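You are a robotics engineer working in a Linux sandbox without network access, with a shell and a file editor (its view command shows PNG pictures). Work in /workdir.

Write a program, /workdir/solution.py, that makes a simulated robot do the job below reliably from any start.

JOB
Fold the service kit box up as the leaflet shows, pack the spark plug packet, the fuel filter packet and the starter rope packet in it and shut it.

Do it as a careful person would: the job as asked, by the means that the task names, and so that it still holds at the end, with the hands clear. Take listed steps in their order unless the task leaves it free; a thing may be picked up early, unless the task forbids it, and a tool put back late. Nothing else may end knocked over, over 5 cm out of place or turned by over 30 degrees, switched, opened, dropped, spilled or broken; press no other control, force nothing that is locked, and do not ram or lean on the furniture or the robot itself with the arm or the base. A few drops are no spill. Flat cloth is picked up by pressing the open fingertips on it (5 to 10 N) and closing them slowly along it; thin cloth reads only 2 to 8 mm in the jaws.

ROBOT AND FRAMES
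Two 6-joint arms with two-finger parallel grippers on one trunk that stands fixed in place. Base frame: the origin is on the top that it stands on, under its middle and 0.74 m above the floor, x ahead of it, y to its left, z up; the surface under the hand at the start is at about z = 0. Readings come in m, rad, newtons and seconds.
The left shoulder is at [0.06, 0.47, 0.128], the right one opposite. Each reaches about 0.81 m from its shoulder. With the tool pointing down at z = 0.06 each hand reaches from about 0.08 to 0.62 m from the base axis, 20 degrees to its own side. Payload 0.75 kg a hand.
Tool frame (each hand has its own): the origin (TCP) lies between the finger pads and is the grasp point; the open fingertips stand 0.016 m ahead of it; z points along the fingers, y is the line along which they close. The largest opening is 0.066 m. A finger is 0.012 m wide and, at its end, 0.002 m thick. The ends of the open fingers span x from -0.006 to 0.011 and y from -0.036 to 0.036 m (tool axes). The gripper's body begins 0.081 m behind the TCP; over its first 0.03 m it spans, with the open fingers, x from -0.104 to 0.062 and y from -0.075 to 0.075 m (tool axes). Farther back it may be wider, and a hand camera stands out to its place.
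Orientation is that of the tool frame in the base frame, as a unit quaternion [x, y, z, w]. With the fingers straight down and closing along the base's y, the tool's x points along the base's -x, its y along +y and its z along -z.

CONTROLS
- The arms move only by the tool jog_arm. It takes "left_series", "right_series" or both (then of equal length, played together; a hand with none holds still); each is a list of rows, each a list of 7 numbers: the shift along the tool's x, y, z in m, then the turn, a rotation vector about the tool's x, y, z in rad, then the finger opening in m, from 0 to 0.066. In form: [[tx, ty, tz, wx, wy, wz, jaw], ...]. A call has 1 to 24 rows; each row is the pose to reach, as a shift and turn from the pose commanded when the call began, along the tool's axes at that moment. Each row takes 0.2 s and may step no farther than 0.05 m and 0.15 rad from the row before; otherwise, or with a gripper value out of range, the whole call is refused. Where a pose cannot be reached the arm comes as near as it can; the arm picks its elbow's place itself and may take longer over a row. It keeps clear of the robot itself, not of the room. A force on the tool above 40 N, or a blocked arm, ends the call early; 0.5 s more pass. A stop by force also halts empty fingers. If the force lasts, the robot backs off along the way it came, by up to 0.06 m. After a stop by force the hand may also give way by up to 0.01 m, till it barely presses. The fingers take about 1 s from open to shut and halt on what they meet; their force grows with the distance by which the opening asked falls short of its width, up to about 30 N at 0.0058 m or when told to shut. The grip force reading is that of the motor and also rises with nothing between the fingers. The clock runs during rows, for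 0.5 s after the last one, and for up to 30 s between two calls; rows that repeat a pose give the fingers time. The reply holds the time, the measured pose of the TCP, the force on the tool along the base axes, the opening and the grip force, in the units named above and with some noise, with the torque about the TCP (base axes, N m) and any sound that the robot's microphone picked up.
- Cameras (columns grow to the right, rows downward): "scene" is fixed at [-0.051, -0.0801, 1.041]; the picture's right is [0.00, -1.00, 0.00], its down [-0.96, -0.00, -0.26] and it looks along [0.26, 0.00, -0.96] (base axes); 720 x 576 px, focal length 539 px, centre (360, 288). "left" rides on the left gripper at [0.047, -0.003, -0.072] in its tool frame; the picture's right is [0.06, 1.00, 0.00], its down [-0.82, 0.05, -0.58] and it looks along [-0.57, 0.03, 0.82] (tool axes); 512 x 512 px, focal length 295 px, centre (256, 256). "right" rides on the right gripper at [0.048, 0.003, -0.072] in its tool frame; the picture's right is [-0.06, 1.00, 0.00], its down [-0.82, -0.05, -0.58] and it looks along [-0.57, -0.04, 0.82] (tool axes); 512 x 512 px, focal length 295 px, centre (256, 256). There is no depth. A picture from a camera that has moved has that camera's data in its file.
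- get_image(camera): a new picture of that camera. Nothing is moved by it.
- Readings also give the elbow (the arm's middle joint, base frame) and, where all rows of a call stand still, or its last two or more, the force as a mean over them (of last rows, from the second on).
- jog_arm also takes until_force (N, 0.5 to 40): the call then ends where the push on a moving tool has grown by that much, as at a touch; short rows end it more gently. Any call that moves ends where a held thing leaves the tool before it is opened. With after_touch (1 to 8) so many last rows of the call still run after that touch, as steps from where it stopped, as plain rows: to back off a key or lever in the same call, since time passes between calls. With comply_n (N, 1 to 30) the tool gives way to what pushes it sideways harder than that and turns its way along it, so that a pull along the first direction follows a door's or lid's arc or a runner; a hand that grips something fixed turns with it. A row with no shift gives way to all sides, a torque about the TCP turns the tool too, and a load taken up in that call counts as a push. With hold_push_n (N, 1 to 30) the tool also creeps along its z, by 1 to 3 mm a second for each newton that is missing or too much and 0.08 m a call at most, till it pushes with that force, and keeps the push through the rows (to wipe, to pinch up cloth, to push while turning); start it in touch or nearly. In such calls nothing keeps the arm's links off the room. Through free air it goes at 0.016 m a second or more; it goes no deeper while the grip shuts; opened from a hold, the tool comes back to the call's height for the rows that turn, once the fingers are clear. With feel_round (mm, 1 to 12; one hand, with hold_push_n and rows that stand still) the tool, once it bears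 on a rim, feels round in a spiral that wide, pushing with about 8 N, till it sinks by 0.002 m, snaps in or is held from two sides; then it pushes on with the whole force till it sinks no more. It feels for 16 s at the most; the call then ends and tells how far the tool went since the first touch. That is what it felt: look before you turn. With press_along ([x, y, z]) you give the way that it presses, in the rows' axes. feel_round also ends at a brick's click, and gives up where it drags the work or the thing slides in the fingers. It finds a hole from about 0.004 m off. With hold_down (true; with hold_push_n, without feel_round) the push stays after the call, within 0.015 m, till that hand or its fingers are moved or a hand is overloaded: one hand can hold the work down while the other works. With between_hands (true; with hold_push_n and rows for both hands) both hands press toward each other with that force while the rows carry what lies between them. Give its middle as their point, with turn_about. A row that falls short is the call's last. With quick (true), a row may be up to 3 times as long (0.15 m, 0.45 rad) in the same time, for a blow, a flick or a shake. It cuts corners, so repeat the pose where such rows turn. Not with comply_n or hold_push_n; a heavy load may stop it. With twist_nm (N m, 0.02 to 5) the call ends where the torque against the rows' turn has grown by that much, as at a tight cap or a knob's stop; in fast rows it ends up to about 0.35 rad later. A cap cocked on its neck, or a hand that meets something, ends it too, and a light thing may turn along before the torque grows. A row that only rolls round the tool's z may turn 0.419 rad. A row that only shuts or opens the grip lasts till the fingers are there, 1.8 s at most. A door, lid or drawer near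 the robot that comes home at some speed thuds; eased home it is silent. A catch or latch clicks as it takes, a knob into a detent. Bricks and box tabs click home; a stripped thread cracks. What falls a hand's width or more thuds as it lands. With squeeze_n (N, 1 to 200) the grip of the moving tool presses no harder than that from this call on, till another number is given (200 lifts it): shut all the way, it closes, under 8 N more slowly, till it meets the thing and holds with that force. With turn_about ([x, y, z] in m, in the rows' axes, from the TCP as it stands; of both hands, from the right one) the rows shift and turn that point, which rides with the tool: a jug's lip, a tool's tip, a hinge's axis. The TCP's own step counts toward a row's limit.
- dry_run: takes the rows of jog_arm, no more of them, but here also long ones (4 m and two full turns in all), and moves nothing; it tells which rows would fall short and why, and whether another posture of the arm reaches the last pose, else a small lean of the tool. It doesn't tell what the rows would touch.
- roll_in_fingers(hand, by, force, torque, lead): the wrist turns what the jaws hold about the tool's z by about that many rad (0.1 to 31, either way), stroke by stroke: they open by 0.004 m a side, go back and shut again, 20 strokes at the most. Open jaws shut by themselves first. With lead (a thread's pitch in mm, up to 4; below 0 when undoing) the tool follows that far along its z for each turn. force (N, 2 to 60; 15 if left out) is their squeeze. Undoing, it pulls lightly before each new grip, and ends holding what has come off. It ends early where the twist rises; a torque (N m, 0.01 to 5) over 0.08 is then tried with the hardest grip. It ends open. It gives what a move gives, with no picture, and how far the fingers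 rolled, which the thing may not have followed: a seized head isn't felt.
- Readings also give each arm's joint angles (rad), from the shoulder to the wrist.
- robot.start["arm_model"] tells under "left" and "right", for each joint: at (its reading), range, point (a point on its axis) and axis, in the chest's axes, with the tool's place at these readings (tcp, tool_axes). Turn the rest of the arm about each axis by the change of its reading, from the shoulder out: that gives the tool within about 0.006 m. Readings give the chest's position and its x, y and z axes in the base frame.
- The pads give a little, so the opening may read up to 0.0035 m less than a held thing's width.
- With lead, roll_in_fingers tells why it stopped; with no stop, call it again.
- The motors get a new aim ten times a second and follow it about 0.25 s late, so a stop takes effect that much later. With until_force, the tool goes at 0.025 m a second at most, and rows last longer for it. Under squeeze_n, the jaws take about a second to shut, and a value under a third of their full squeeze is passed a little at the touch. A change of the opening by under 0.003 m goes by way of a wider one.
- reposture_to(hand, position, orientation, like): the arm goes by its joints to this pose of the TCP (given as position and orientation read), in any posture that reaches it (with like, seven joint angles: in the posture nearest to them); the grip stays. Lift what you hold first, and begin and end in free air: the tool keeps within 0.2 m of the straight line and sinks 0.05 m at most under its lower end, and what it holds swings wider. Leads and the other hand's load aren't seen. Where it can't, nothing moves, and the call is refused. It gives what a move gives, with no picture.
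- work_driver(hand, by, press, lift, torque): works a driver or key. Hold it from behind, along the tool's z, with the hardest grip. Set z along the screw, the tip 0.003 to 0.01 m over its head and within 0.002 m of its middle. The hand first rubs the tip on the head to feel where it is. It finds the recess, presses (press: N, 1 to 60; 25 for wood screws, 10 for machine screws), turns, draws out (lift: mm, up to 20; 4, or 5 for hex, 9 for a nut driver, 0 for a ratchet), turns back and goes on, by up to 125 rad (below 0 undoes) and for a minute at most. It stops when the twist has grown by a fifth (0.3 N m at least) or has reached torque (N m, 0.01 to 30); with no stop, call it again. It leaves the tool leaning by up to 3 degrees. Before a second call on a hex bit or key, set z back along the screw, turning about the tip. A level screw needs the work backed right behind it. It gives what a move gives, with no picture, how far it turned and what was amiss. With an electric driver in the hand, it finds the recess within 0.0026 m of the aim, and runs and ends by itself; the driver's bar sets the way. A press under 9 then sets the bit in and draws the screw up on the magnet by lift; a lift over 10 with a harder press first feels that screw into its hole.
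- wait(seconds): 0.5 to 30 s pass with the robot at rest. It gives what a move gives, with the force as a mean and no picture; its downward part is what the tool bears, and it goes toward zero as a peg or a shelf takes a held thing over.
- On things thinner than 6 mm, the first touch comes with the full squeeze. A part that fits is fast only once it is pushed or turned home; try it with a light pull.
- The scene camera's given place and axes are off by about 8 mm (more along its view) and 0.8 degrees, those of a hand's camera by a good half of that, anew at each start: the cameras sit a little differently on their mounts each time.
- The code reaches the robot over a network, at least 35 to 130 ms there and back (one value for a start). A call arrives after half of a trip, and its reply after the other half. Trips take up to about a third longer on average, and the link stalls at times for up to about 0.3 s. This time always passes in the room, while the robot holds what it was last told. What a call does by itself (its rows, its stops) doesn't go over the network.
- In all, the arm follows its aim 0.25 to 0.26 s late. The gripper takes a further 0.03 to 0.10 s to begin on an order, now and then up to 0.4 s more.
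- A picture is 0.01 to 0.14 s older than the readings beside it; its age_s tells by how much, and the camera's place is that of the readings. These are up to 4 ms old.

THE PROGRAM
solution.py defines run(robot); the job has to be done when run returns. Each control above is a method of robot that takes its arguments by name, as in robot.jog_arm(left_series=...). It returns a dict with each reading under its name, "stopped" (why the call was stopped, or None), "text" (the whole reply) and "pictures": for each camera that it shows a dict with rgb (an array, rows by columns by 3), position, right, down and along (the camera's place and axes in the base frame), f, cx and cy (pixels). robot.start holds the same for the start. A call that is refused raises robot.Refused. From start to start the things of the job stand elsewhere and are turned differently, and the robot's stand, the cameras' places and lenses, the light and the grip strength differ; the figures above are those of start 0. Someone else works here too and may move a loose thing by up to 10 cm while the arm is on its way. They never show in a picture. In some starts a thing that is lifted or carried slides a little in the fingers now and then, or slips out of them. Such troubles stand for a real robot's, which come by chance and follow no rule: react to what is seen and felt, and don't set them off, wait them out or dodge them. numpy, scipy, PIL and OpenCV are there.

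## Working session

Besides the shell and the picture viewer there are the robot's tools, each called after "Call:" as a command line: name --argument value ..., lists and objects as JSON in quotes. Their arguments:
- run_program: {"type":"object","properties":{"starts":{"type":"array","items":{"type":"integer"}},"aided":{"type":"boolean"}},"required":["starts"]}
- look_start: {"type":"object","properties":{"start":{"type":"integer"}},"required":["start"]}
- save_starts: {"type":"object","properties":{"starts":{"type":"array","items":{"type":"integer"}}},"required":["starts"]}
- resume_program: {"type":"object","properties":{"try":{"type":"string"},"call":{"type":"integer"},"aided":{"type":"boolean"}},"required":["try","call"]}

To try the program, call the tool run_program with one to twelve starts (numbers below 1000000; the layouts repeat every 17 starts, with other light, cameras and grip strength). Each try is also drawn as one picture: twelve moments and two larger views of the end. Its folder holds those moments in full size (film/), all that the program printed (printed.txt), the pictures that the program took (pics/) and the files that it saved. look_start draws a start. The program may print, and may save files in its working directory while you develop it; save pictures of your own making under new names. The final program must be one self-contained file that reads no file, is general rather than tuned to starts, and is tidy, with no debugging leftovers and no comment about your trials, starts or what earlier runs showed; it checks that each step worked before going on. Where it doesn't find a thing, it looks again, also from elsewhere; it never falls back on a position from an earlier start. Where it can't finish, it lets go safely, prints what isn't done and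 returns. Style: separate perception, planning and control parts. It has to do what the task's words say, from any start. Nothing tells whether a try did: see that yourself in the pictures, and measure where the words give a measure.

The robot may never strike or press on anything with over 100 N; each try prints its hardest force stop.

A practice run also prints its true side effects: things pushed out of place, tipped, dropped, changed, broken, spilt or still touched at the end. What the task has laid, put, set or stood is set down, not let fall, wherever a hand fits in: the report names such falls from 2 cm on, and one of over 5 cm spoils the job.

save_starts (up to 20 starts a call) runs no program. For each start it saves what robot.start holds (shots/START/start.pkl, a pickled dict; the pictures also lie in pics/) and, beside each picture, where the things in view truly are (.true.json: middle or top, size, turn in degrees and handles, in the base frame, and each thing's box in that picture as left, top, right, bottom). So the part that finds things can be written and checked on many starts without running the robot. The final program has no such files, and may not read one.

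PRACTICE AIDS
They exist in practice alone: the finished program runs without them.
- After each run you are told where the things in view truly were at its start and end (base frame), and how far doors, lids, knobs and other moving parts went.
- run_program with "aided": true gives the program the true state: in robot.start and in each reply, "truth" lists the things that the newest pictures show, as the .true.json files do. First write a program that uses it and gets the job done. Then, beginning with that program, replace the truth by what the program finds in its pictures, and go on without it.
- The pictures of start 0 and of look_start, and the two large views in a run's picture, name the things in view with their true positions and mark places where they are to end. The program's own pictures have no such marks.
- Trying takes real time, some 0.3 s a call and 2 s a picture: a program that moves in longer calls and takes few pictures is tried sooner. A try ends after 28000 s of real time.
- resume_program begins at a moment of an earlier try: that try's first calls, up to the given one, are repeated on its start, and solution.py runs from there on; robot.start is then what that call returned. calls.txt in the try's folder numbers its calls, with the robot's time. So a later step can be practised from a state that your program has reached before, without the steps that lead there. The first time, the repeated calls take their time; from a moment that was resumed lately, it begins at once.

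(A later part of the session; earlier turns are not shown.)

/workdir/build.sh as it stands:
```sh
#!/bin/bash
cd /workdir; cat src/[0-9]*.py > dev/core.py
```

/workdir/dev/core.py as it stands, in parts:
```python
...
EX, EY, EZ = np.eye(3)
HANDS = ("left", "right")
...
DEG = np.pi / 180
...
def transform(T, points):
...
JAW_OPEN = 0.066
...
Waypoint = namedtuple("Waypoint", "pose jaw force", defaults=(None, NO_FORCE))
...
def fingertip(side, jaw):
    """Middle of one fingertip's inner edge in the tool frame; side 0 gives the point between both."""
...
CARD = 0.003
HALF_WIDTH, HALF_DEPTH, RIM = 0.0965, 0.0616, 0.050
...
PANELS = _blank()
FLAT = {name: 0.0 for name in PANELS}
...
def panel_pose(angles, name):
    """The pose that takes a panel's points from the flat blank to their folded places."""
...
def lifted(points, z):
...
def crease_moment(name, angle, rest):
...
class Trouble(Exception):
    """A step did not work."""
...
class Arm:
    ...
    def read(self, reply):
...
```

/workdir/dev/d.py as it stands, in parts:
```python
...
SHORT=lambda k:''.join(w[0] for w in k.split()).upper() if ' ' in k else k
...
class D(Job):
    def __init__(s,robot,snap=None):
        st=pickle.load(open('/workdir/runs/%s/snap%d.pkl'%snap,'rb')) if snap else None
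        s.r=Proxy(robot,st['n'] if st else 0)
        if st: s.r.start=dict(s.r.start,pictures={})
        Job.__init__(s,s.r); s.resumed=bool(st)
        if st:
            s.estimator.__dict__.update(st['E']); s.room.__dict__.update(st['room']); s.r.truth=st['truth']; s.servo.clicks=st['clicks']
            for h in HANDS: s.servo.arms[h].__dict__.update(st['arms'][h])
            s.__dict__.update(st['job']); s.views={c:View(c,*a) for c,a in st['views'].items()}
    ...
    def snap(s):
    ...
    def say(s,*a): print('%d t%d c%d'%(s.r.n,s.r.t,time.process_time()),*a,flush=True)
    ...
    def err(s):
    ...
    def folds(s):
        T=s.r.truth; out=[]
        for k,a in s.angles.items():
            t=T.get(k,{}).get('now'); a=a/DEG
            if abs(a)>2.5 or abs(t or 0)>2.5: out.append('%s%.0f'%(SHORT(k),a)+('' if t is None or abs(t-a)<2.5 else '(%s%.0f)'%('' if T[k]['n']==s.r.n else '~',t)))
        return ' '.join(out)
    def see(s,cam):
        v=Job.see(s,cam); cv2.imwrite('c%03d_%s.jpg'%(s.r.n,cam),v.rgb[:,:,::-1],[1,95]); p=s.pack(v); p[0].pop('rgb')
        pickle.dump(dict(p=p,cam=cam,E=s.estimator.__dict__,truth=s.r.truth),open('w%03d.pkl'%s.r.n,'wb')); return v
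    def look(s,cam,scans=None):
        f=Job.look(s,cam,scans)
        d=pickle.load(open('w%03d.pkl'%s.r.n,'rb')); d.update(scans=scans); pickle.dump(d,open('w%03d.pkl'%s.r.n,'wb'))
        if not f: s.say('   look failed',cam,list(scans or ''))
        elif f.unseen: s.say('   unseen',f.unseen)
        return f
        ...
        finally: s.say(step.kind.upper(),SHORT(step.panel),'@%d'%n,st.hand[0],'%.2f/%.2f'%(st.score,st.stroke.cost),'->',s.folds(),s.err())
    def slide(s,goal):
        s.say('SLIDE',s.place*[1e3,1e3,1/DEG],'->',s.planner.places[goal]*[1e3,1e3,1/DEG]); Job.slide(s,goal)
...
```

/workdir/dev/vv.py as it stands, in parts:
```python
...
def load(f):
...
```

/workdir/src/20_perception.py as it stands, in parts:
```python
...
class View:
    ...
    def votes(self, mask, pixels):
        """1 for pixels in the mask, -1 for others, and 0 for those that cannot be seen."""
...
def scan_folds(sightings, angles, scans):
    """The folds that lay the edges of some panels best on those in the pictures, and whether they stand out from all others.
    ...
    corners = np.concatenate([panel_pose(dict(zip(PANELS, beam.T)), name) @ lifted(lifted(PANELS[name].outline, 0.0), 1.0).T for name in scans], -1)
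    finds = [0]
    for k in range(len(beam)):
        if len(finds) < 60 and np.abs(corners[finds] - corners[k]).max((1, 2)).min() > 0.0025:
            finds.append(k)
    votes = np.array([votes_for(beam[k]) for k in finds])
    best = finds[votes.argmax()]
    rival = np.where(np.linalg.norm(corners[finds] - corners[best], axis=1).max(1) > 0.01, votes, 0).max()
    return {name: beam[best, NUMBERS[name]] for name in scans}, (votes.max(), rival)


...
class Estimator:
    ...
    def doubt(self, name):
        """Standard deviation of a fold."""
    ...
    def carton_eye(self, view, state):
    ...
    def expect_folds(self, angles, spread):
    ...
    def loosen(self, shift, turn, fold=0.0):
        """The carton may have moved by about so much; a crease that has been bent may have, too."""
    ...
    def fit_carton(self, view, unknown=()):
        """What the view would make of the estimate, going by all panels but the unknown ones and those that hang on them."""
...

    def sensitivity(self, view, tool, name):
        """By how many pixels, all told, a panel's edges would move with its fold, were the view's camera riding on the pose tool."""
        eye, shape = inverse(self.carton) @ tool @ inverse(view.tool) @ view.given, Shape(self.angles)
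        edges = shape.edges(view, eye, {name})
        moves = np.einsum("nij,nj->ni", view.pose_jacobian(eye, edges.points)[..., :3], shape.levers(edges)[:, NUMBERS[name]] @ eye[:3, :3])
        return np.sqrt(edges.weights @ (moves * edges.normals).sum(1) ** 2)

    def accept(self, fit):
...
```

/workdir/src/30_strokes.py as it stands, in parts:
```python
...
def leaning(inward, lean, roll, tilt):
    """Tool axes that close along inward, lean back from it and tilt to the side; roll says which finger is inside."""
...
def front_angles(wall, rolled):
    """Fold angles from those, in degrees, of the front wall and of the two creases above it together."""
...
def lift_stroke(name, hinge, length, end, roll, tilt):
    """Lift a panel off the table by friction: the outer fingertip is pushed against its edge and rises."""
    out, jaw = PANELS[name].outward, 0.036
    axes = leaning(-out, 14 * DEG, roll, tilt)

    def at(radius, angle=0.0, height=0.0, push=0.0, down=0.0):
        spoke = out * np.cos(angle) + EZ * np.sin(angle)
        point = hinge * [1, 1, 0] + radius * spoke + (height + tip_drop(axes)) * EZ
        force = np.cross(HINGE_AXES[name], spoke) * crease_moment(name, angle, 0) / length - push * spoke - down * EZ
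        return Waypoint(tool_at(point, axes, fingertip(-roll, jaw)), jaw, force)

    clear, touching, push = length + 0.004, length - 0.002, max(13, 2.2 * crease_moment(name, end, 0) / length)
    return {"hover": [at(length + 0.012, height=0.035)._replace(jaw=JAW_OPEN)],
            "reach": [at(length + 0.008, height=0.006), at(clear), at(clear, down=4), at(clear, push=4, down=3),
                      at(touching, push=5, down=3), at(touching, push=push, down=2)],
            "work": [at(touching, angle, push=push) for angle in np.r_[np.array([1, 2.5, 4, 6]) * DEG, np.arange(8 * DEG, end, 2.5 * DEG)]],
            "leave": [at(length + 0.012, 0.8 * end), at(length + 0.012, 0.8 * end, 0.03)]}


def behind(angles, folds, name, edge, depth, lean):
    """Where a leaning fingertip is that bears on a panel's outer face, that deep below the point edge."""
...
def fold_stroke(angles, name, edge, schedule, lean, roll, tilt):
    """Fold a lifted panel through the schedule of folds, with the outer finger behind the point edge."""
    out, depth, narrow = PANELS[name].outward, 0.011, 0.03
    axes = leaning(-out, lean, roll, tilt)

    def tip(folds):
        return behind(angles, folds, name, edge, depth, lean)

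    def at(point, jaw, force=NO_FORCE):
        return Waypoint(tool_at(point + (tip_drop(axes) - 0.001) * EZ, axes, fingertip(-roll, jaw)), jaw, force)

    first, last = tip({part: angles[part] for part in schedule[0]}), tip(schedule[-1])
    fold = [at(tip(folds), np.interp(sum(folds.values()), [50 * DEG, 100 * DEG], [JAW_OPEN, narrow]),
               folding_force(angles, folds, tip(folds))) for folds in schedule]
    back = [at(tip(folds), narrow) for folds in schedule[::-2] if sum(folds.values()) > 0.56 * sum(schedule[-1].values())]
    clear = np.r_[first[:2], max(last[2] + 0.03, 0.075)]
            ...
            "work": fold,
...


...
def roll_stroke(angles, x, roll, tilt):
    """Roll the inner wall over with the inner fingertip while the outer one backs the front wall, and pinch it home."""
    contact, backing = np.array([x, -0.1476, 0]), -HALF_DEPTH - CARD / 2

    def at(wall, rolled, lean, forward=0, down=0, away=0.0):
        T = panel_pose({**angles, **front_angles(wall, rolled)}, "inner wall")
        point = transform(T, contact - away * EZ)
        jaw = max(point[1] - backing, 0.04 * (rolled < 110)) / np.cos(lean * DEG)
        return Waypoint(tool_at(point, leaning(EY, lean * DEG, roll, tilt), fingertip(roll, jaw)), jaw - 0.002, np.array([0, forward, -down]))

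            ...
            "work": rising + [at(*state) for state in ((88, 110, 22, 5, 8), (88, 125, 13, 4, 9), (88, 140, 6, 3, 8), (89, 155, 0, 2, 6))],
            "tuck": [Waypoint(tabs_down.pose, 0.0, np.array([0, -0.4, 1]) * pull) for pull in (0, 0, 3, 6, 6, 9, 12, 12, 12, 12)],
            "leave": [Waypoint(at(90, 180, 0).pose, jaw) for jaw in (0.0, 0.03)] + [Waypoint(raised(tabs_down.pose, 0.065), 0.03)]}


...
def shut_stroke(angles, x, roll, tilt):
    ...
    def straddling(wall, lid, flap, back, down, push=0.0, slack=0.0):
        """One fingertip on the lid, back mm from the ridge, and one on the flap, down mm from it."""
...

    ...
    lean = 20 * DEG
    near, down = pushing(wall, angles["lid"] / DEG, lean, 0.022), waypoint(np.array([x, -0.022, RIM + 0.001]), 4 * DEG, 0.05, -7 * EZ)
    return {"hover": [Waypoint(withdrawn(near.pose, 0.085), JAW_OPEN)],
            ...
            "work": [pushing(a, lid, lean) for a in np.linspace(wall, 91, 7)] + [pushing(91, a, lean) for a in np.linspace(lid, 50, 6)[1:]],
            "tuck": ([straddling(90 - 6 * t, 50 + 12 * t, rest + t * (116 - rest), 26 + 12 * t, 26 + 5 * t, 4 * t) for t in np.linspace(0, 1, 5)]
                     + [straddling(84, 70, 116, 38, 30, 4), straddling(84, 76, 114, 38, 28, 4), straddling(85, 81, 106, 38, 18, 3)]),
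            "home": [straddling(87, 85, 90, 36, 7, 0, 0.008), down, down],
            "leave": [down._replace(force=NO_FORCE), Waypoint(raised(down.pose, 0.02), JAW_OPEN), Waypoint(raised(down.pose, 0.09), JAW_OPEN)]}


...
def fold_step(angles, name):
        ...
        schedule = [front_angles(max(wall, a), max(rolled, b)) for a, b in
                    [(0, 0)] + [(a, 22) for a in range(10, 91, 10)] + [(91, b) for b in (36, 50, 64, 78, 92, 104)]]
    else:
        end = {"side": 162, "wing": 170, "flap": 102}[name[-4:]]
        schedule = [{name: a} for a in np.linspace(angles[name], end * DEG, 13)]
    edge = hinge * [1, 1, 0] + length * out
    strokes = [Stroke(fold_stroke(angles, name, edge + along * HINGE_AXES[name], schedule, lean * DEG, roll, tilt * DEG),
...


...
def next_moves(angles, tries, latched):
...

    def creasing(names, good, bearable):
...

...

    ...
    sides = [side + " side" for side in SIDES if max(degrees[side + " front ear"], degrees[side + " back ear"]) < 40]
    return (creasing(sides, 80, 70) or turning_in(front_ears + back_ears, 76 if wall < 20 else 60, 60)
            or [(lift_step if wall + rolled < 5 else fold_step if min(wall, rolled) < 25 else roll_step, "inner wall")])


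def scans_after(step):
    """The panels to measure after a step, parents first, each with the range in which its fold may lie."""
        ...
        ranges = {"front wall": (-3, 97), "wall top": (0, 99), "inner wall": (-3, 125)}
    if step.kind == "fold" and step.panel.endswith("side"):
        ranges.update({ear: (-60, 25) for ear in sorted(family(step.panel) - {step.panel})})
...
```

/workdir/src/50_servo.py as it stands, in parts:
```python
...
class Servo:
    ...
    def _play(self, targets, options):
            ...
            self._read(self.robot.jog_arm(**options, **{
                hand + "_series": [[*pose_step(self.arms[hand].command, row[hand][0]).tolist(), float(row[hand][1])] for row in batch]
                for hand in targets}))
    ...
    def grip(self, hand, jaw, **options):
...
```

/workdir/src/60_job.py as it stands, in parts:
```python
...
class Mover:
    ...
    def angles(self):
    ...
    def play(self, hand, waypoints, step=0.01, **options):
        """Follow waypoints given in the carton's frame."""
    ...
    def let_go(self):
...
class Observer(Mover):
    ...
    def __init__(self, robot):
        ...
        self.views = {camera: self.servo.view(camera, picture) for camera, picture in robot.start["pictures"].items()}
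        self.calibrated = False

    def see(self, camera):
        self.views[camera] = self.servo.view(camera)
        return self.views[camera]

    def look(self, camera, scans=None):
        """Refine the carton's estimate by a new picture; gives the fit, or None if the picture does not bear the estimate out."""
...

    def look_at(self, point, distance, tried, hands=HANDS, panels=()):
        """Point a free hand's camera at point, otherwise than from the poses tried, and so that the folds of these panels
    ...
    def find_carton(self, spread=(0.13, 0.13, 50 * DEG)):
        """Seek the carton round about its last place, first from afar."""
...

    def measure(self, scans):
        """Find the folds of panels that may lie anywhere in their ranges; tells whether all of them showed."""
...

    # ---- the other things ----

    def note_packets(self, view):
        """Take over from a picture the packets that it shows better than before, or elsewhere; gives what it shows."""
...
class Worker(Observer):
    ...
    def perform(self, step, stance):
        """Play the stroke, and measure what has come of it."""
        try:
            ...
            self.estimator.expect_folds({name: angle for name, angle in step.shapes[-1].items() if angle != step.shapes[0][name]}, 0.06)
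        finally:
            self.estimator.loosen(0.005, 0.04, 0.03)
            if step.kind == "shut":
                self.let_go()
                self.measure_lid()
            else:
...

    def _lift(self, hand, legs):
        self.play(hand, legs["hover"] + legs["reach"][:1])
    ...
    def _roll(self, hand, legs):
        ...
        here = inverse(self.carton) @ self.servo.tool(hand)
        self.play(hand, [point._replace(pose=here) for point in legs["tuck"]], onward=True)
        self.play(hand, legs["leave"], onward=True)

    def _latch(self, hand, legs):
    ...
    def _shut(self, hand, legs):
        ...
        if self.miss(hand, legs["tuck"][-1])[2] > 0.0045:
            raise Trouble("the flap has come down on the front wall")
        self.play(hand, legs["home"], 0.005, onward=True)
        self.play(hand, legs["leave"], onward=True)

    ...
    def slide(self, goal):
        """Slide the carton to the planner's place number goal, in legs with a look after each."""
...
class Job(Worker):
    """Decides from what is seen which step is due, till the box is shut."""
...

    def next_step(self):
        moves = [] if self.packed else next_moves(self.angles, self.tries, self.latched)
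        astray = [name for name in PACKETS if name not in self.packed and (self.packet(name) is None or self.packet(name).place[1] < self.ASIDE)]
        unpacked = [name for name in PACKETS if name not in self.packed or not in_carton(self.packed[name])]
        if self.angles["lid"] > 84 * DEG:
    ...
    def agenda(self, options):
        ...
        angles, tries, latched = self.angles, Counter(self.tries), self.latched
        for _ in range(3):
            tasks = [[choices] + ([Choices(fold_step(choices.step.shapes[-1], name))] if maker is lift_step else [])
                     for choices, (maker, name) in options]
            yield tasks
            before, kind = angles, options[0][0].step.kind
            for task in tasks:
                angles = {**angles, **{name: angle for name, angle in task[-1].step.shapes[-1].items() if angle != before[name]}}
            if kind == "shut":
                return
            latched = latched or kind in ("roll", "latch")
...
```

```bash
cd /workdir && python - <<'EOF'
import re
def sub(path, old, new, count=1):
    s=open(path).read(); assert s.count(old)>=1, (path, old[:60]); open(path,'w').write(s.replace(old,new,count))
P='src/20_perception.py'
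sub(P,'''    return {name: beam[best, NUMBERS[name]] for name in scans}, (votes.max(), rival)''',
'''    return {name: beam[best, NUMBERS[name]] for name in scans}, 0.9 * votes.max() > rival + 10''')
sub(P,'''    def sensitivity(self''','''    def confirm(self, views, names):
        """Take over what the views tell, if two or more of them bear out the estimate and fix the folds of these panels."""
        trial, good = copy.deepcopy(self), 0
        for view in views:
            fit = trial.fit_carton(view)
            if fit.good:
                trial.accept(fit)
                good += 1
        sure = good >= 2 and all(trial.doubt(name) < 2 * DEG for name in names if name != "wall top")
        if sure:
            self.accept(trial)
        return sure

    def sensitivity(self''')
J='src/60_job.py'
s=open(J).read()
a=s.index('    def look(self, camera, scans=None):'); b=s.index('    def look_at(')
s=s[:a]+'''    def look(self, camera):
        """Refine the carton's estimate by a new picture; tells whether the picture bears it out."""
        fit = self.estimator.fit_carton(self.see(camera), self.unknown)
        if fit.good:
            self.estimator.accept(fit)
        self.note_packets(self.views[camera])
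        return fit.good

'''+s[b:]
a=s.index('    def measure(self, scans):'); b=s.index('    # ---- the other things ----')
s=s[:a]+'''    def measure(self):
        """Find the unknown folds, which may lie anywhere in their ranges, by looking at them from several sides."""
        tried, sightings = [], []
        for attempt in range(7):
            middles = [transform(panel_pose(self.angles, name), lifted(PANELS[name].outline.mean(0), 0.0)) for name in self.unknown]
            view = self.see(self.look_at(transform(self.carton, np.mean(middles, 0)), 0.14, tried, panels=self.unknown))
            rough = self.estimator.fit_carton(view, self.unknown)
            if rough.matched < 35 or rough.share < 0.35:
                self.estimator.loosen(0.008, 0.06)
                if attempt % 2:
                    with contextlib.suppress(Trouble):
                        self.find_carton()
                continue
            sightings.append((view, self.estimator.carton_eye(view, rough.state)))
            folds, clear = scan_folds(sightings, self.angles, self.unknown)
            self.estimator.expect_folds(folds, 0.06)
            if len(sightings) >= (2 if clear else 4) and self.estimator.confirm([view for view, _ in sightings], self.unknown):
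                self.unknown = {}
                return
        raise Trouble("the pictures do not show how the %s stands" % list(self.unknown)[0])

'''+s[b:]
s=s.replace('''        self.calibrated = False

''','''        self.calibrated = False
        self.unknown = {}           # the panels whose folds are yet to be measured, and their ranges

''',1)
open(J,'w').write(s)
EOF
grep -n "unknown\|scans" src/60_job.py; cd dev; python an.py 065_start6 352 385; python an.py 065_start6 557 573
```

```text
87:        self.unknown = {}           # the panels whose folds are yet to be measured, and their ranges
95:        fit = self.estimator.fit_carton(self.see(camera), self.unknown)
140:        """Find the unknown folds, which may lie anywhere in their ranges, by looking at them from several sides."""
143:            middles = [transform(panel_pose(self.angles, name), lifted(PANELS[name].outline.mean(0), 0.0)) for name in self.unknown]
144:            view = self.see(self.look_at(transform(self.carton, np.mean(middles, 0)), 0.14, tried, panels=self.unknown))
145:            rough = self.estimator.fit_carton(view, self.unknown)
153:            folds, clear = scan_folds(sightings, self.angles, self.unknown)
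155:            if len(sightings) >= (2 if clear else 4) and self.estimator.confirm([view for view, _ in sightings], self.unknown):
156:                self.unknown = {}
158:        raise Trouble("the pictures do not show how the %s stands" % list(self.unknown)[0])
342:                self.measure(scans_after(step))
352 r6 [20. 37. 43.] F[ 8. 13.  3.] box[2. 0. 0.]    
353 r24 [ -5. 350. 158.][-64. 380. 158.] F[12.  4. -2.] box[2. 0. 0.]    
354 r14 [ 64. 461. 191.][ 76. 526. 191.] F[ 9. -2. -4.] box[2. 0. 0.]    
355 l19 [ 44. 196.  50.][ 88. 197.  50.] F[-1. 22. -0.] box[2. 0. 0.]    
357 l4 [ 65. 195.  22.] F[ 0. -3. -5.] box[ 2. -0. -0.]    
358 l5 [ 64. 193.   7.] F[ 0. -4. -8.] box[ 2. -0. -0.]    
359 l3 [ 64. 192.   6.] F[  2. -27. -20.] box[ 1. -2. -0.]    
360 r18 [-92. 180.  50.][-156.  180.   35.] F[-14. -10.  -0.] box[ 1. -2. -0.]    
362 r4 [-103.  177.   16.][-138.  177.    8.] F[ 2. -1. -4.] box[ 1. -3.  0.]    
363 l9 [ 65. 191.   7.] F[-1. -2. -2.] | r9 [-89. 179.  12.][-130.  179.    2.] F[-6. -6.  1.] box[ 1. -2.  0.]   in row 9 (right hand): the force 
364 r2 [-81. 178.  15.][-134.  178.    1.] F[-10.  -7.  -0.] box[ 1. -2.  0.]    
365 r4 [-92. 178.  52.][-146.  178.   38.] F[-0.  0.  8.] box[ 1. -2.  0.]    
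366 r5 [-96. 179. 100.][-150.  179.   87.] F[0. 1. 8.] box[ 1. -2.  0.]    
367  box[ 1. -2.  0.]    
368 r8 [-119.  220.   72.][-174.  183.   72.] F[19.  6.  3.] box[ 1. -2.  0.]    
370 l6 [ 63. 169.  47.] F[  1. -20.   4.] box[ 0. -1. -0.]    
371 r24 [ 64. 462. 191.][ 76. 527. 191.] F[ 9. -1. -5.] box[ 0. -1. -0.]    
372  box[ 0. -1. -0.]    
373 l5 [ 49. 195.  48.][ 94. 194.  48.] F[-1. 20.  0.] box[ 0. -1. -0.]    
375 l4 [ 65. 195.  22.] F[ 1. -5. -5.] box[-1. -0.  1.]    
376 l5 [ 63. 193.   7.] F[  1. -13. -10.] box[-1. -0.  1.]    
377 l3 [ 63. 192.   6.] F[ -0. -14. -17.] box[ 0. -3.  1.]    
378 r18 [-94. 177.  49.][-158.  177.   34.] F[-14. -10.   0.] box[ 0. -3.  1.]    
380 r4 [-104.  178.   17.][-138.  178.    8.] F[ 2.  1. -6.] box[ 1. -2.  0.]    
381 l10 [ 66. 191.   6.] F[ -8. -20. -19.] | r10 [-92. 179.  10.][-129.  179.    1.] F[29.  9. -8.] box[ 1. -2. -1.]    
382 l17 [ 66. 191.   6.] F[ -9. -15. -20.] | r17 [-70. 177.  28.][-105.  177.   17.] F[19.  9.  2.] box[ 0. -3. -1.]  LW59  
383 l6 [ 66. 190.   6.] F[ -0. -18. -23.] | r6 [-100.  178.   67.][-134.  178.   59.] F[-1. -0.  8.] box[ 0. -4. -1.]  LW27  
384 r8 [-120.  220.   77.][-174.  183.   77.] F[20.  7.  2.] box[ 0. -4. -1.]    
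558 l11 [-98. -59.  75.][-68. -59. 108.] F[ 3. -4. -5.] box[-0.  0. -0.]    
560 l4 [-84. -56.  65.] F[-0. -2. -5.] box[-0.  0. -0.]    
561 l5 [-86. -56.  51.] F[  1. -10. -13.] box[-0.  0. -0.]    
562 l3 [-86. -56.  50.] F[  1. -12. -24.] box[-0.  0. -0.]  WT88 IW91  
563 r10 [ 24. 175. 166.][ 25. 237. 144.] F[-12.   2.   3.] box[-0.  0. -0.]    
565 r9 [ 26. 146.  88.][ 26. 208.  66.] F[ 0. -1. -6.] box[ 0. -1.  0.]    
566 l24 [-86. -58.  50.] F[ -3.  14. -20.] | r24 [ 25. -24. 157.][ 25.  38. 135.] F[-12.  -7.   2.] box[ 2. -3. -1.]  lid13 LBE90 BW90  
567 l8 [-86. -58.  51.] F[ -1.  -1. -22.] | r8 [ 25. -66. 129.][ 25.  -4. 106.] F[ 3. -1. -7.] box[ 2. -5. -2.]  lid48 WT90 IW89  
568 l17 [-86. -58.  50.] F[ -1.  -5. -24.] | r17 [ 25. -42.  59.][25. -3. 72.] F[11. 12. -4.] box[ 2. -5. -2.]  flap120 lid76 BW85  
569 l6 [-86. -58.  50.] F[ -2.   7. -20.] | r6 [ 25. -62.  65.][ 25. -11.  62.] F[ -4.  -8. -33.] box[ 3. -5. -3.]  flap97 lid80 WT92 BW91  
570 l11 [-86. -58.  50.] F[ -1.   7. -22.] | r11 [ 24. -77. 144.][ 24. -12. 139.] F[ 0. -0.  8.] box[ 2. -6. -3.]    
571 l6 [-115.  -59.   78.] F[-1.  3.  8.] box[ 2. -6. -3.]  flap72 lid52 LBE88  
572 r2 [ -2. -29. 146.][ 10.  36. 145.] F[-0.  1.  6.] box[-9.  3. -1.]  flap80 lid57 LBE86 RBE86  
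```

```bash
cd /workdir/dev; python an.py 065_start6 288 348 l; grep -n "IW @" ../runs/065_start0/printed.txt ../runs/065_start4/printed.txt | cut -c1-150
```

```text
289 l6 [ -21. -158.    6.][ -33. -102.   40.] F[-5.  9. -2.] box[ 2. -1.  1.]    
290 l24 [-23. -56.  91.][-28. -31. 106.] F[-5. 12.  0.] box[ 2. -1.  1.]  IW16 WT11 LFE88 FW83 RS82 RFE88  
291 l14 [-22. -24.  37.][-27.   2.  52.] F[  3.  -3. -10.] box[ 2. -1.  1.]  IW25 WT93 LFE94 FW91 LS90 RS90 RFE94  
292 l23 [ -23. -165.   96.][ -34. -109.  130.] F[-1. -1.  9.] box[ 2. -0. -0.]  IW11 RS86 WT47 LS86 FW48 RFE84 LFE84  
293 l7 [  -2. -121.  142.][  9. -56. 142.] F[-3. 13.  5.] box[ 2. -0. -0.]    
295 l7 [ -19. -100.  132.][-30. -44. 165.] F[  8. -12.  -4.] box[ 2.  1. -0.]    
297 l7 [-22. -90.  87.][-34. -34. 120.] F[-5. 11.  0.] box[ 1. -3. -0.]    
298 l24 [-20. -33.  48.][-25.  -6.  62.] F[-5. 11. -2.] box[ 1. -3. -0.]  FW37 RS84 RFE81  
299 l4 [-19. -32.  31.][-24.  -6.  45.] F[ 2. -3. -7.] box[ 1. -3. -0.]  WT45  
300 l16 [-23. -97.  95.][-34. -41. 128.] F[-1.  0.  8.] box[ 1. -3. -0.]  IW9 WT41  
301 l14 [ 47. -62. 144.][ -4. -20. 143.] F[-2. 17.  5.] box[ 1. -3. -0.]    
303 l16 [-47. -80. 143.][-86. -94.  92.] F[ 4. -2. -6.] box[ 2. -1. -0.]    
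305 l0 [-47. -79. 140.][-87. -93.  89.] F[ 2. -1. -4.] box[ 1.  0. -0.]    
306 l24 [ -98. -444.  191.][ -93. -378.  194.] F[ 8. -3. -6.] box[ 1.  0. -0.]    
307 l1 [ -98. -458.  190.][ -87. -393.  190.] F[ 9. -2. -6.] box[ 1.  0. -0.]    
308 l0 [ -98. -458.  189.][ -86. -393.  189.] F[ 6. -2. -3.] box[ 1.  0. -0.]    
309 l0 [ -98. -458.  189.][ -86. -393.  189.] F[ 5. -2. -1.] box[ 1.  0. -0.]    
311 l0 [ -96. -458.  189.][ -85. -394.  189.] F[ 4. -2. -1.] box[ 1.  0. -0.]    
312 l0 [ -96. -459.  189.][ -85. -394.  189.] F[ 5. -2. -1.] box[ 1.  0. -0.]    
313 l0 [ -96. -459.  189.][ -85. -394.  189.] F[ 3. -2. -3.] box[ 2.  0. -0.]    
314 l10 [  -3. -182.   73.][ -15. -126.  106.] F[ 2. -0. -6.] box[ 2.  0. -0.]    
316 l5 [  -8. -150.   44.][ -15. -112.   67.] F[-6.  9. -0.] box[ 2. -1. -0.]    
317 l24 [ -8. -67.  33.][-16. -28.  56.] F[-5. 14. -5.] box[ 2.  0. -0.]  WT66 IW21 FW91 LFE98 RFE101  
318 l10 [-12. -61.  24.][-12. -37.  24.] F[  6. -12.  -3.] box[ 2.  1. -0.]  WT97 IW52 LFE92 RS90 RFE92 LS90 in row 10 (left hand): the held  
319 l1 [-13. -60.  24.][-13. -39.  25.] F[-4.  9. -4.] box[ 2.  1. -0.]  IW56  
320 l2 [-13. -60.  25.][-13. -41.  25.] F[-7. 18. -2.] box[ 1.  1. -0.]  IW61 LFE90 RFE90  
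321 l11 [-13. -59.  31.][-13. -44.  31.] F[-1. -1. 17.] box[ 1.  2. -0.] tilt3 WT80 IW86 FW89 BW3  
322 l13 [-14. -67.  90.][-15. -37.  91.] F[-1.  3.  8.] box[ 3.  4. -0.]  IW45 BW0 WT55 RS86 FW51 LFE84 RFE84 LS86  
323 l0 [-14. -68.  92.][-15. -37.  92.] F[ 1. -1. -3.] box[ 3.  4. -0.]    
324 l11 [ 26. -77. 110.][-25. -34. 109.] F[  4. -15.  -2.] box[ 3.  4. -0.]    
326 l0 [ 26. -78. 109.][-24. -35. 109.] F[  4. -12.  -1.] box[ 3.  4. -0.]    
327 l17 [ -99. -458.  191.][ -86. -394.  191.] F[ 9. -3. -5.] box[ 3.  4. -0.]    
328 l0 [ -98. -459.  190.][ -86. -394.  191.] F[10. -2. -4.] box[ 3.  4. -0.]    
329 l0 [ -98. -459.  190.][ -86. -394.  190.] F[ 9. -4. -4.] box[ 3.  4. -0.]    
332 l0 [ -95. -459.  190.][ -84. -394.  190.] F[ 8. -2. -3.] box[ 2.  5. -0.]    
333 l0 [ -95. -459.  190.][ -83. -394.  190.] F[ 8. -3. -3.] box[ 2.  5. -0.]    
334 l0 [ -95. -459.  190.][ -83. -394.  190.] F[ 7. -2. -2.] box[ 2.  5. -0.]    
335 l0 [ -95. -459.  190.][ -83. -394.  190.] F[ 6. -3. -1.] box[ 2.  5. -0.]    
336 l12 [  -4. -128.   77.][-15. -72. 110.] F[ 2. -1. -6.] box[ 2.  5. -0.]    
338 l4 [  -7. -101.   49.][-14. -62.  71.] F[-5. 10. -1.] box[ 1.  4. -0.]    
339 l23 [-14. -61.  19.][-14. -39.  19.] F[-5. 11. -2.] box[ 1.  5. -0.]  IW77 FW88 WT86 LFE90 RS89 RFE90 LS89  
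340 l2 [-14. -57.  19.][-14. -43.  19.] F[-5. 12. -3.] box[ 1.  5. -0.]  IW95 FW90 WT74  
341 l11 [-15. -56.  21.][-14. -48.  21.] F[-4.  1. 18.] box[ 2.  6. -0.]  IW111 WT70  
342 l13 [-14. -69.  82.][-14. -39.  81.] F[-1.  2.  9.] box[ 3.  7. -0.]  WT76 IW102  
343 l11 [ 27. -78. 110.][-23. -36. 109.] F[  5. -12.  -1.] box[ 3.  7. -0.]    
345 l8 [-40. -82. 111.][-40. -16. 111.] F[-5. 14.  4.] box[2. 7. 0.]    
347 l8 [-42. -57.  56.] F[ 1. -3. -6.] box[ 2. -0.  0.]    
348 l8 [-42. -58.  51.] F[  4. -14. -34.] box[ 2. -0.  0.]  WT86 IW93  click, click
../runs/065_start0/printed.txt:27:272 t624 c61 LIFT IW @266 l 0.91/0.00 -> WT7 IW9(12) LS84 LFE81 LBE85 RS85 RFE83 RBE83 e[ 3.  0. -0.]
../runs/065_start0/printed.txt:31:295 t683 c65 FOLD IW @282 l 0.52/0.00 -> FW48 WT31 IW23 LS84 LFE82 LBE85 RS86 RFE83 RBE83 e[2. 0. 1.]
../runs/065_start0/printed.txt:37:324 t749 c69 ROLL IW @305 l 0.66/0.12 -> FW88(52) WT89(33) IW89(71) LS84 LFE87(83) LBE85 RS89(86) RFE88(84) RBE83 e[
../runs/065_start0/printed.txt:39:341 t778 c72 LATCH IW @336 l 0.91/0.00 -> FW42(52) WT72(33) IW44(71) LS83 LFE87(83) LBE84 RS90(86) RFE88(84) RBE83 e
../runs/065_start0/printed.txt:43:357 t799 c75 ROLL IW @354 l 0.69/0.12 -> FW44(52) WT71(33) IW42(71) LS84 LFE87(83) LBE84 RS89(86) RFE90(84) RBE83 e[
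../runs/065_start4/printed.txt:25:257 t617 c71 LIFT IW @249 r 0.92/0.02 -> WT4 IW5 LS86 LFE84 LBE83 RS79 RFE83 RBE83 e[-0. -4. -0.]
../runs/065_start4/printed.txt:26:274 t663 c73 FOLD IW @268 r 0.72/0.02 -> FW23(37) WT46(14) IW21(36) LS85 LFE84 LBE83 RS79 RFE83 RBE83 e[ 1. -4. -0.]
../runs/065_start4/printed.txt:27:289 t699 c75 FOLD IW @283 r 0.69/0.02 -> FW36 WT20(12) IW24(32) LS84 LFE84 LBE83 RS78 RFE83 RBE83 e[ 2. -3.  0.]
../runs/065_start4/printed.txt:29:308 t741 c77 ROLL IW @299 r 0.82/0.12 -> FW50 WT36(16) IW20(42) LS83 LFE84 LBE83 RS78 RFE83 RBE83 e[ 0. -3. -1.]
../runs/065_start4/printed.txt:32:327 t777 c79 ROLL IW @318 r 0.83/0.25 -> FW51 WT64(19) IW21(69) LS88 LFE88(84) LBE83 RS81 RFE88(83) RBE82 e[ 3. -6. 
../runs/065_start4/printed.txt:36:351 t824 c83 ROLL IW @337 r 0.95/0.27 -> FW51 WT54(18) IW25(69) LS85 LFE87(84) LBE83 RS80 RFE86(83) RBE82 e[ 2. -4. 
../runs/065_start4/printed.txt:40:374 t864 c85 ROLL IW @363 r 0.99/0.12 -> FW77(52) WT12(14) IW11(69) LS85 LFE84 LBE82 RS79 RFE83 RBE83 e[ 2. -4. -1.]
../runs/065_start4/printed.txt:44:395 t908 c89 FOLD IW @387 r 0.62/0.12 -> FW42(46) WT68(18) IW18(69) LS86 LFE84 LBE81(76) RS79 RFE83 RBE83 e[ 2. -4. 
../runs/065_start4/printed.txt:47:418 t949 c91 ROLL IW @406 r 0.99/0.12 -> FW83(52) WT7(18) IW7(69) LS86 LFE84 LBE79(76) RS79 RFE83 RBE83 e[ 2. -3. -0
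../runs/065_start4/printed.txt:50:438 t995 c94 FOLD IW @429 r 0.66/0.02 -> FW90(41) WT-1(~18) IW0(69) LS86 LFE84 LBE77(73) RS79 RFE82 RBE83 e[ 2. -3. 
../runs/065_start4/printed.txt:56:456 t1036 c97 FOLD IW @443 r 0.94/0.12 -> FW90(40) WT24(~18) IW20(69) LS85 LFE83 LBE76(73) RS80 RFE82 RBE83 e[ 3. -4
../runs/065_start4/printed.txt:62:483 t1088 c101 ROLL IW @467 r 0.69/0.10 -> FW88(51) WT90(19) IW90(69) LS86 LFE84 LBE75 RS79 RFE82 RBE84 e[ 2. -3. -1
../runs/065_start4/printed.txt:65:501 t1123 c104 LATCH IW @496 r 0.90/0.00 -> FW53(40) WT32(~15) IW22(61) LS86 LFE84 LBE74 RS79 RFE83 RBE83 e[ 2. -3. 
../runs/065_start4/printed.txt:68:524 t1163 c108 ROLL IW @514 r 0.68/0.27 -> FW44(52) WT82(28) IW22(71) LS88 LFE90(84) LBE75 RS82 RFE91(83) RBE83 e[ 4
```

```bash
cd /workdir && python - <<'EOF'
def sub(path, old, new, count=1):
    s=open(path).read(); assert s.count(old)>=1, (path, old[:60]); open(path,'w').write(s.replace(old,new,count))
S='src/30_strokes.py'; J='src/60_job.py'
sub(S,"max(13, 2.2 * crease_moment(name, end, 0) / length)","max(15, 2.8 * crease_moment(name, end, 0) / length)")
sub(S,'''    out, depth, narrow = PANELS[name].outward, 0.011, 0.03
    axes = leaning(-out, lean, roll, tilt)

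    def tip(folds):
        return behind(angles, folds, name, edge, depth, lean)
''','''    out, narrow = PANELS[name].outward, 0.03
    axes = leaning(-out, lean, roll, tilt)

    def tip(folds):
        # near the wall top and drifting away from it, the finger bends the lower of its creases
        depths = (0.011, 0.029, 0.024) if name == "inner wall" else (0.011,) * 3
        return behind(angles, folds, name, edge, np.interp(sum(folds.values()) / DEG, (60, 112, 185), depths), lean)
''')
sub(S,'''    back = [at(tip(folds), narrow) for folds in schedule[::-2] if sum(folds.values()) > 0.56 * sum(schedule[-1].values())]''',
'''    sums = np.array([sum(folds.values()) for folds in schedule])
    back = [at(tip(schedule[k]), narrow) for k in range(len(sums))[::-2] if 0.56 * sums[-1] < sums[k] <= sums[k:].min()]''')
sub(S,'''[(91, b) for b in (36, 50, 64, 78, 92, 104)]]
    else:
        end = {"side": 162, "wing": 170, "flap": 102}[name[-4:]]
        schedule = [{name: a} for a in np.linspace(angles[name], end * DEG, 13)]
''','''[(91, b) for b in (36, 50, 64, 78, 92, 102)]]
    else:
        first, *others = {"side": (146, 132, 146, 156, 134, 150, 158, 164), "wing": (170,), "flap": (94,)}[name[-4:]]
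        schedule = [{name: a} for a in np.r_[np.linspace(angles[name], first * DEG, 13), np.array(others) * DEG]]
''')
sub(S,'''    contact, backing = np.array([x, -0.1476, 0]), -HALF_DEPTH - CARD / 2

    def at(wall, rolled, lean, forward=0, down=0, away=0.0):
        T = panel_pose({**angles, **front_angles(wall, rolled)}, "inner wall")
        point = transform(T, contact - away * EZ)
        jaw = max(point[1] - backing, 0.04 * (rolled < 110)) / np.cos(lean * DEG)
''','''    def at(wall, rolled, lean, forward=0, down=0, away=0.0):
        T = panel_pose({**angles, **front_angles(wall, rolled)}, "inner wall")
        point = transform(T, [x, np.interp(rolled, (110, 155), (-0.1476, -0.155)), -away])
        jaw = max(point[1] + HALF_DEPTH + CARD / 2, 0.04 * (rolled < 110), 0.008) / np.cos(lean * DEG)
''')
sub(S,'''for pull in (0, 0, 3, 6, 6, 9, 12, 12, 12, 12)],''','''for pull in (0, 3, 6, 9, 12, 12, 15, 15, 15)],
            "home": [Waypoint(tabs_down.pose, 0.0, -push * EZ) for push in (0, 6, 12, 18, 18, 18, 0)],''')
sub(S,'''rest + t * (116 - rest), 26 + 12 * t, 26 + 5 * t, 4 * t) for t in np.linspace(0, 1, 5)]
                     + [straddling(84, 70, 116, 38, 30, 4), straddling(84, 76, 114, 38, 28, 4), straddling(85, 81, 106, 38, 18, 3)]),
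            "home": [straddling(87, 85, 90, 36, 7, 0, 0.008), down, down],''',
'''rest + t * (106 - rest), 26 + 12 * t, 26 + 5 * t, 4 * t) for t in np.linspace(0, 1, 5)]
                     + [straddling(84, 70, 107, 38, 30, 4), straddling(84, 76, 106, 38, 28, 4), straddling(85, 79, 102, 38, 21, 3)]),
            "home": [straddling(86, 82, 98, 38, 15, 2), straddling(87, 85, 90, 36, 7, 0, 0.008), down, down],''')
sub(S,"0.05, -7 * EZ)","0.05, -10 * EZ)")
sub(S,"creasing(sides, 80, 70)","creasing(sides, 83, 74)")
sub(S,'''    if step.kind == "fold" and step.panel.endswith("side"):''','''    if step.kind == "shut":
        ranges = {"back wall": (20, 96), "lid": (-3, 100), "flap": (20, 110)}
    if step.kind == "fold" and step.panel.endswith("side"):''')
s=open(J).read()
a=s.index('        finally:\n            self.estimator.loosen(0.005, 0.04, 0.03)'); b=s.index('    def _lift(')
s=s[:a]+'''        finally:
            self.estimator.loosen(0.005, 0.04, 0.03)
            self.unknown = scans_after(step)

'''+s[b:]
s=s.replace('"""Play the stroke, and measure what has come of it."""','"""Play the stroke; what has come of it is then unknown."""')
s=s.replace('''        self.play(hand, [point._replace(pose=here) for point in legs["tuck"]], onward=True)
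        self.play(hand, legs["leave"], onward=True)
''','''        for _ in range(3):
            self.play(hand, [point._replace(pose=here) for point in legs["tuck"]], onward=True)
            if self.servo.arms[hand].jaw < 0.0105:
                self.play(hand, [point._replace(pose=here) for point in legs["home"]], onward=True)
                break
            self.play(hand, [Waypoint(here, self.servo.arms[hand].jaw + 0.003)] * 3, onward=True)
            self.servo.grip(hand, 0.0)
        self.play(hand, legs["leave"], onward=True)
''')
s=s.replace('''            raise Trouble("the flap has come down on the front wall")
''','''            raise Trouble("the flap has come down on the front wall")
        self.let_go()
''')
s=s.replace('''    def next_step(self):
''','''    def next_step(self):
        if self.unknown:
            return self.measure()
''')
open(J,'w').write(s)
sub('src/50_servo.py','float(row[hand][1])]','float(np.clip(row[hand][1], 0, JAW_OPEN))]')
D='dev/d.py'
s=open(D).read()
a=s.index('    def look(s,cam,scans=None):'); b=s.index('    def slide(s,goal):')
s=s[:a]+'''    def look(s,cam):
        f=Job.look(s,cam)
        if not f: s.say('   look failed',cam)
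        return f
    def measure(s):
        n=s.r.n; names=list(s.unknown)
        try: Job.measure(s)
        finally: s.say(getattr(s,'last',''),'(%d)'%((s.r.n-n)//2),'->',s.folds(),s.err())
    def next_step(s):
        if not s.unknown:
            s.snap()
            if s.until and s.until(s): raise SystemExit
        Job.next_step(s)
    def perform(s,step,st):
        s.last='%s %s @%d %s %.2f/%.2f'%(step.kind.upper(),SHORT(step.panel),s.r.n,st.hand[0],st.score,st.stroke.cost); Job.perform(s,step,st)
    until=None
'''+s[b:]
s=s.replace("truth=s.r.truth),open('w%03d.pkl'","truth=s.r.truth,scans=s.unknown),open('w%03d.pkl'")
s=s[:s.index('def go(')]+'''def which(robot,snaps):
    for run,n in snaps:
        st=pickle.load(open('/workdir/runs/%s/snap%d.pkl'%(run,n),'rb'))
        if all(np.abs(st['arms'][h]['read_pose'][:3,3]-robot.start[h+'_position']).max()<.002 for h in HANDS): return run,n
    raise ValueError('no such snapshot')
def go(robot,snap=None,cls=D,until=None):
    if isinstance(snap,list): snap=which(robot,snap)
    cls.until=staticmethod(until) if until else None
    core.Job=lambda r:cls(r,snap)
    try: core.run(robot)
    except SystemExit: pass
    except Exception: print(traceback.format_exc()[-1500:])
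'''
s=s.replace("if abs(a)>2.5 or abs(t or 0)>2.5: out","if (abs(a)>2.5 or abs(t or 0)>2.5) and (k in s.shown or abs(a-s.seen.get(k,0))>3.5 or t is not None and abs(t-a)>6 and T[k]['n']==s.r.n): s.seen[k]=a; out")
s=s.replace("n=s.r.n; names=list(s.unknown)","n=s.r.n; s.shown=list(s.unknown)").replace("s.resumed=bool(st)","s.resumed=bool(st); s.seen={}; s.shown=[]")
open(D,'w').write(s)
EOF
./build.sh; cat > solution.py <<'EOF'
import sys; sys.path.insert(0,'/workdir/dev')
from d import *
def run(robot): go(robot,[('065_start6',278),('065_start0',272),('065_start4',257)],until=lambda s:s.latched or s.tries[roll_step,'inner wall']>=3 or s.tries[fold_step,'inner wall']>=4)
EOF
python -c "
import sys; sys.path.insert(0,'dev')
from d import *
for n in ('left side','inner wall','flap'):
    st=fold_step({**FLAT,n:.2},n); print(n,{k:len(v) for k,v in st.strokes[0].legs.items()})
    for k in ('work','back'): print(k,[ (transform(p.pose,fingertip(-1,p.jaw))*1e3).round().astype(int).tolist() for p in st.strokes[0].legs[k]])
"; ls runs/065_start0/snap272.pkl runs/065_start4/snap257.pkl; head -3 runs/065_start6/calls.txt; sed -n 277,280p runs/065_start6/calls.txt | cut -c1-100
```

```text
left side {'hover': 1, 'reach': 2, 'work': 20, 'back': 4, 'leave': 2}
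work [[-137, 0, 3], [-135, 0, 9], [-131, 0, 17], [-125, 0, 25], [-118, 0, 31], [-112, 0, 35], [-105, 0, 37], [-98, 0, 38], [-91, 0, 38], [-84, 0, 36], [-78, 0, 33], [-72, 0, 28], [-67, 0, 23], [-73, 0, 30], [-67, 0, 23], [-64, 0, 18], [-72, 0, 29], [-66, 0, 21], [-63, 0, 17], [-62, 0, 13]]
back [[-62, 0, 13], [-66, 0, 21], [-73, 0, 30], [-84, 0, 36]]
inner wall {'hover': 1, 'reach': 2, 'work': 16, 'back': 4, 'leave': 2}
work [[0, -154, 3], [0, -148, 26], [0, -141, 41], [0, -131, 55], [0, -119, 66], [0, -106, 72], [0, -93, 75], [0, -79, 76], [0, -67, 74], [0, -56, 71], [0, -49, 70], [0, -44, 67], [0, -39, 63], [0, -35, 58], [0, -33, 51], [0, -33, 46]]
back [[0, -33, 46], [0, -35, 58], [0, -44, 67], [0, -56, 71]]
flap {'hover': 1, 'reach': 2, 'work': 13, 'back': 4, 'leave': 2}
work [[0, 255, 3], [0, 254, 3], [0, 253, 8], [0, 251, 12], [0, 248, 16], [0, 245, 20], [0, 241, 23], [0, 238, 26], [0, 235, 28], [0, 231, 29], [0, 228, 30], [0, 225, 31], [0, 221, 31]]
back [[0, 221, 31], [0, 228, 30], [0, 235, 28], [0, 241, 23]]
runs/065_start0/snap272.pkl
runs/065_start4/snap257.pkl
1 0.9 s reposture_to
2 3.5 s jog_arm
3 4.3 s reposture_to
277 648.9 s jog_arm
278 649.0 s get_image
279 651.8 s jog_arm
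280 657.3 s jog_arm
```

Call:
resume_program --try "065_start6" --call 278 --aided true

```text
start 6: the program ran to its end; ended at 779 s after 60 calls; force stops 2, the hardest at 40 N; side effects: kit box is still touched; picture: runs/067_start6/film.png
truly, at the start (base frame, m): service kit box middle [0.194, -0.173, 0.002], turned 145.0 degrees; spark plug packet middle [0.295, 0.129, 0.01], turned -70.0 degrees; service kit box inside top [0.193, -0.174, 0.003], turned 145.0 degrees; fuel filter packet middle [0.094, 0.074, 0.01], turned -139.0 degrees; starter rope packet middle [0.344, 0.038, 0.009], turned -102.0 degrees; service kit box left front ear middle [0.343, -0.171, 0.002], turned to -0.0 degrees (shut 90.0, open 0.0); service kit box left side middle [0.292, -0.242, 0.002], turned to 0.0 degrees (shut 90.0, open 0.0); service kit box front wall middle [0.243, -0.103, 0.002], turned to -0.0 degrees (shut 90.0, open 0.0); service kit box wall top middle [0.259, -0.081, 0.002], turned to -0.0 degrees (shut 90.0, open 0.0); service kit box inner wall middle [0.274, -0.06, 0.002], turned to -0.0 degrees (shut 90.0, open 0.0); service kit box left back ear middle [0.243, -0.311, 0.002], turned to 0.0 degrees (shut 90.0, open 0.0); service kit box back wall middle [0.145, -0.242, 0.002], turned to -0.0 degrees (shut 90.0, open 0.0); box leaflet middle [0.571, -0.111, 0.133], turned -82.0 degrees; service kit box right front ear middle [0.146, -0.032, 0.002], turned to -0.0 degrees (shut 90.0, open 0.0); service kit box right side middle [0.096, -0.103, 0.002], turned to 0.0 degrees (shut 90.0, open 0.0); service kit box left lid wing middle [0.186, -0.373, 0.002], turned to 0.0 degrees (shut 90.0, open 0.0)
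truly, at the end (base frame, m): service kit box middle [0.233, 0.028, 0.001], turned -171.0 degrees; spark plug packet middle [0.319, 0.526, 0.01], turned -119.0 degrees; service kit box inside top [0.234, 0.027, 0.003], turned -171.0 degrees; fuel filter packet middle [0.409, 0.444, 0.01], turned 179.0 degrees; starter rope packet middle [0.321, 0.441, 0.009], turned 180.0 degrees; service kit box back wall middle [0.247, -0.056, 0.002], turned to 0.1 degrees (shut 90.0, open 0.0); service kit box right side middle [0.138, 0.013, 0.025], turned to 88.8 degrees (shut 90.0, open 0.0); service kit box inner wall middle [0.225, 0.082, 0.026], turned to 97.7 degrees (shut 90.0, open 0.0); service kit box front wall middle [0.223, 0.089, 0.025], turned to 89.4 degrees (shut 90.0, open 0.0); service kit box wall top middle [0.224, 0.086, 0.049], turned to 81.3 degrees (shut 90.0, open 0.0); service kit box left back ear middle [0.313, -0.02, 0.025], turned to 85.5 degrees (shut 90.0, open 0.0); service kit box left front ear middle [0.291, 0.097, 0.026], turned to 89.6 degrees (shut 90.0, open 0.0); service kit box left side middle [0.329, 0.044, 0.025], turned to 88.8 degrees (shut 90.0, open 0.0); service kit box lid middle [0.26, -0.135, 0.002], turned to -0.1 degrees (shut 90.0, open 0.0); service kit box right lid wing middle [0.152, -0.155, 0.002], turned to 0.3 degrees (shut 90.0, open 0.0); service kit box left lid wing middle [0.368, -0.12, 0.002], turned to 0.1 degrees (shut 90.0, open 0.0)
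truly, parts that move: service kit box left front ear turns from 90 (shut) to 0 (open) degrees: -0 at the start, -45.3 to 159.6 on the way, 89.6 at the end; service kit box left side turns from 90 (shut) to 0 (open) degrees: 0 at the start, 0 to 152.5 on the way, 88.8 at the end; service kit box front wall turns from 90 (shut) to 0 (open) degrees: -0 at the start, -0.8 to 90.6 on the way, 89.4 at the end; service kit box wall top turns from 90 (shut) to 0 (open) degrees: -0 at the start, -0.6 to 98.4 on the way, 81.3 at the end; service kit box inner wall turns from 90 (shut) to 0 (open) degrees: -0 at the start, -0 to 106.5 on the way, 97.7 at the end; service kit box left back ear turns from 90 (shut) to 0 (open) degrees: 0 at the start, -45.2 to 160.4 on the way, 85.5 at the end; service kit box back wall turns from 90 (shut) to 0 (open) degrees: -0 at the start, -2.5 to 2.9 on the way, 0.1 at the end; service kit box right front ear turns from 90 (shut) to 0 (open) degrees: -0 at the start, -55.6 to 153 on the way, 89.6 at the end
297 t695 c5 FOLD IW @289 l 0.78/0.12 (2) -> FW50 WT34(49) IW25(10) LS85 LFE84 LBE85 RS86 RFE83 RBE84 e[ 2. -0. -1.]
   [309] STOP stopped in row 4 (left hand): the held thing left the tool; the commanded pose is now the measured one
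319 t743 c8 ROLL IW @306 l 0.71/0.12 (2) -> FW92(90) WT69(78) IW118(100) LS89 RFE88 e[2. 2. 0.]
324 t754 c10    look failed right
   [333] heard click, click
338 t779 c13 LATCH IW @331 l 0.94/0.04 (2) -> FW90 WT59(81) IW119(98) e[2. 1. 0.]
```

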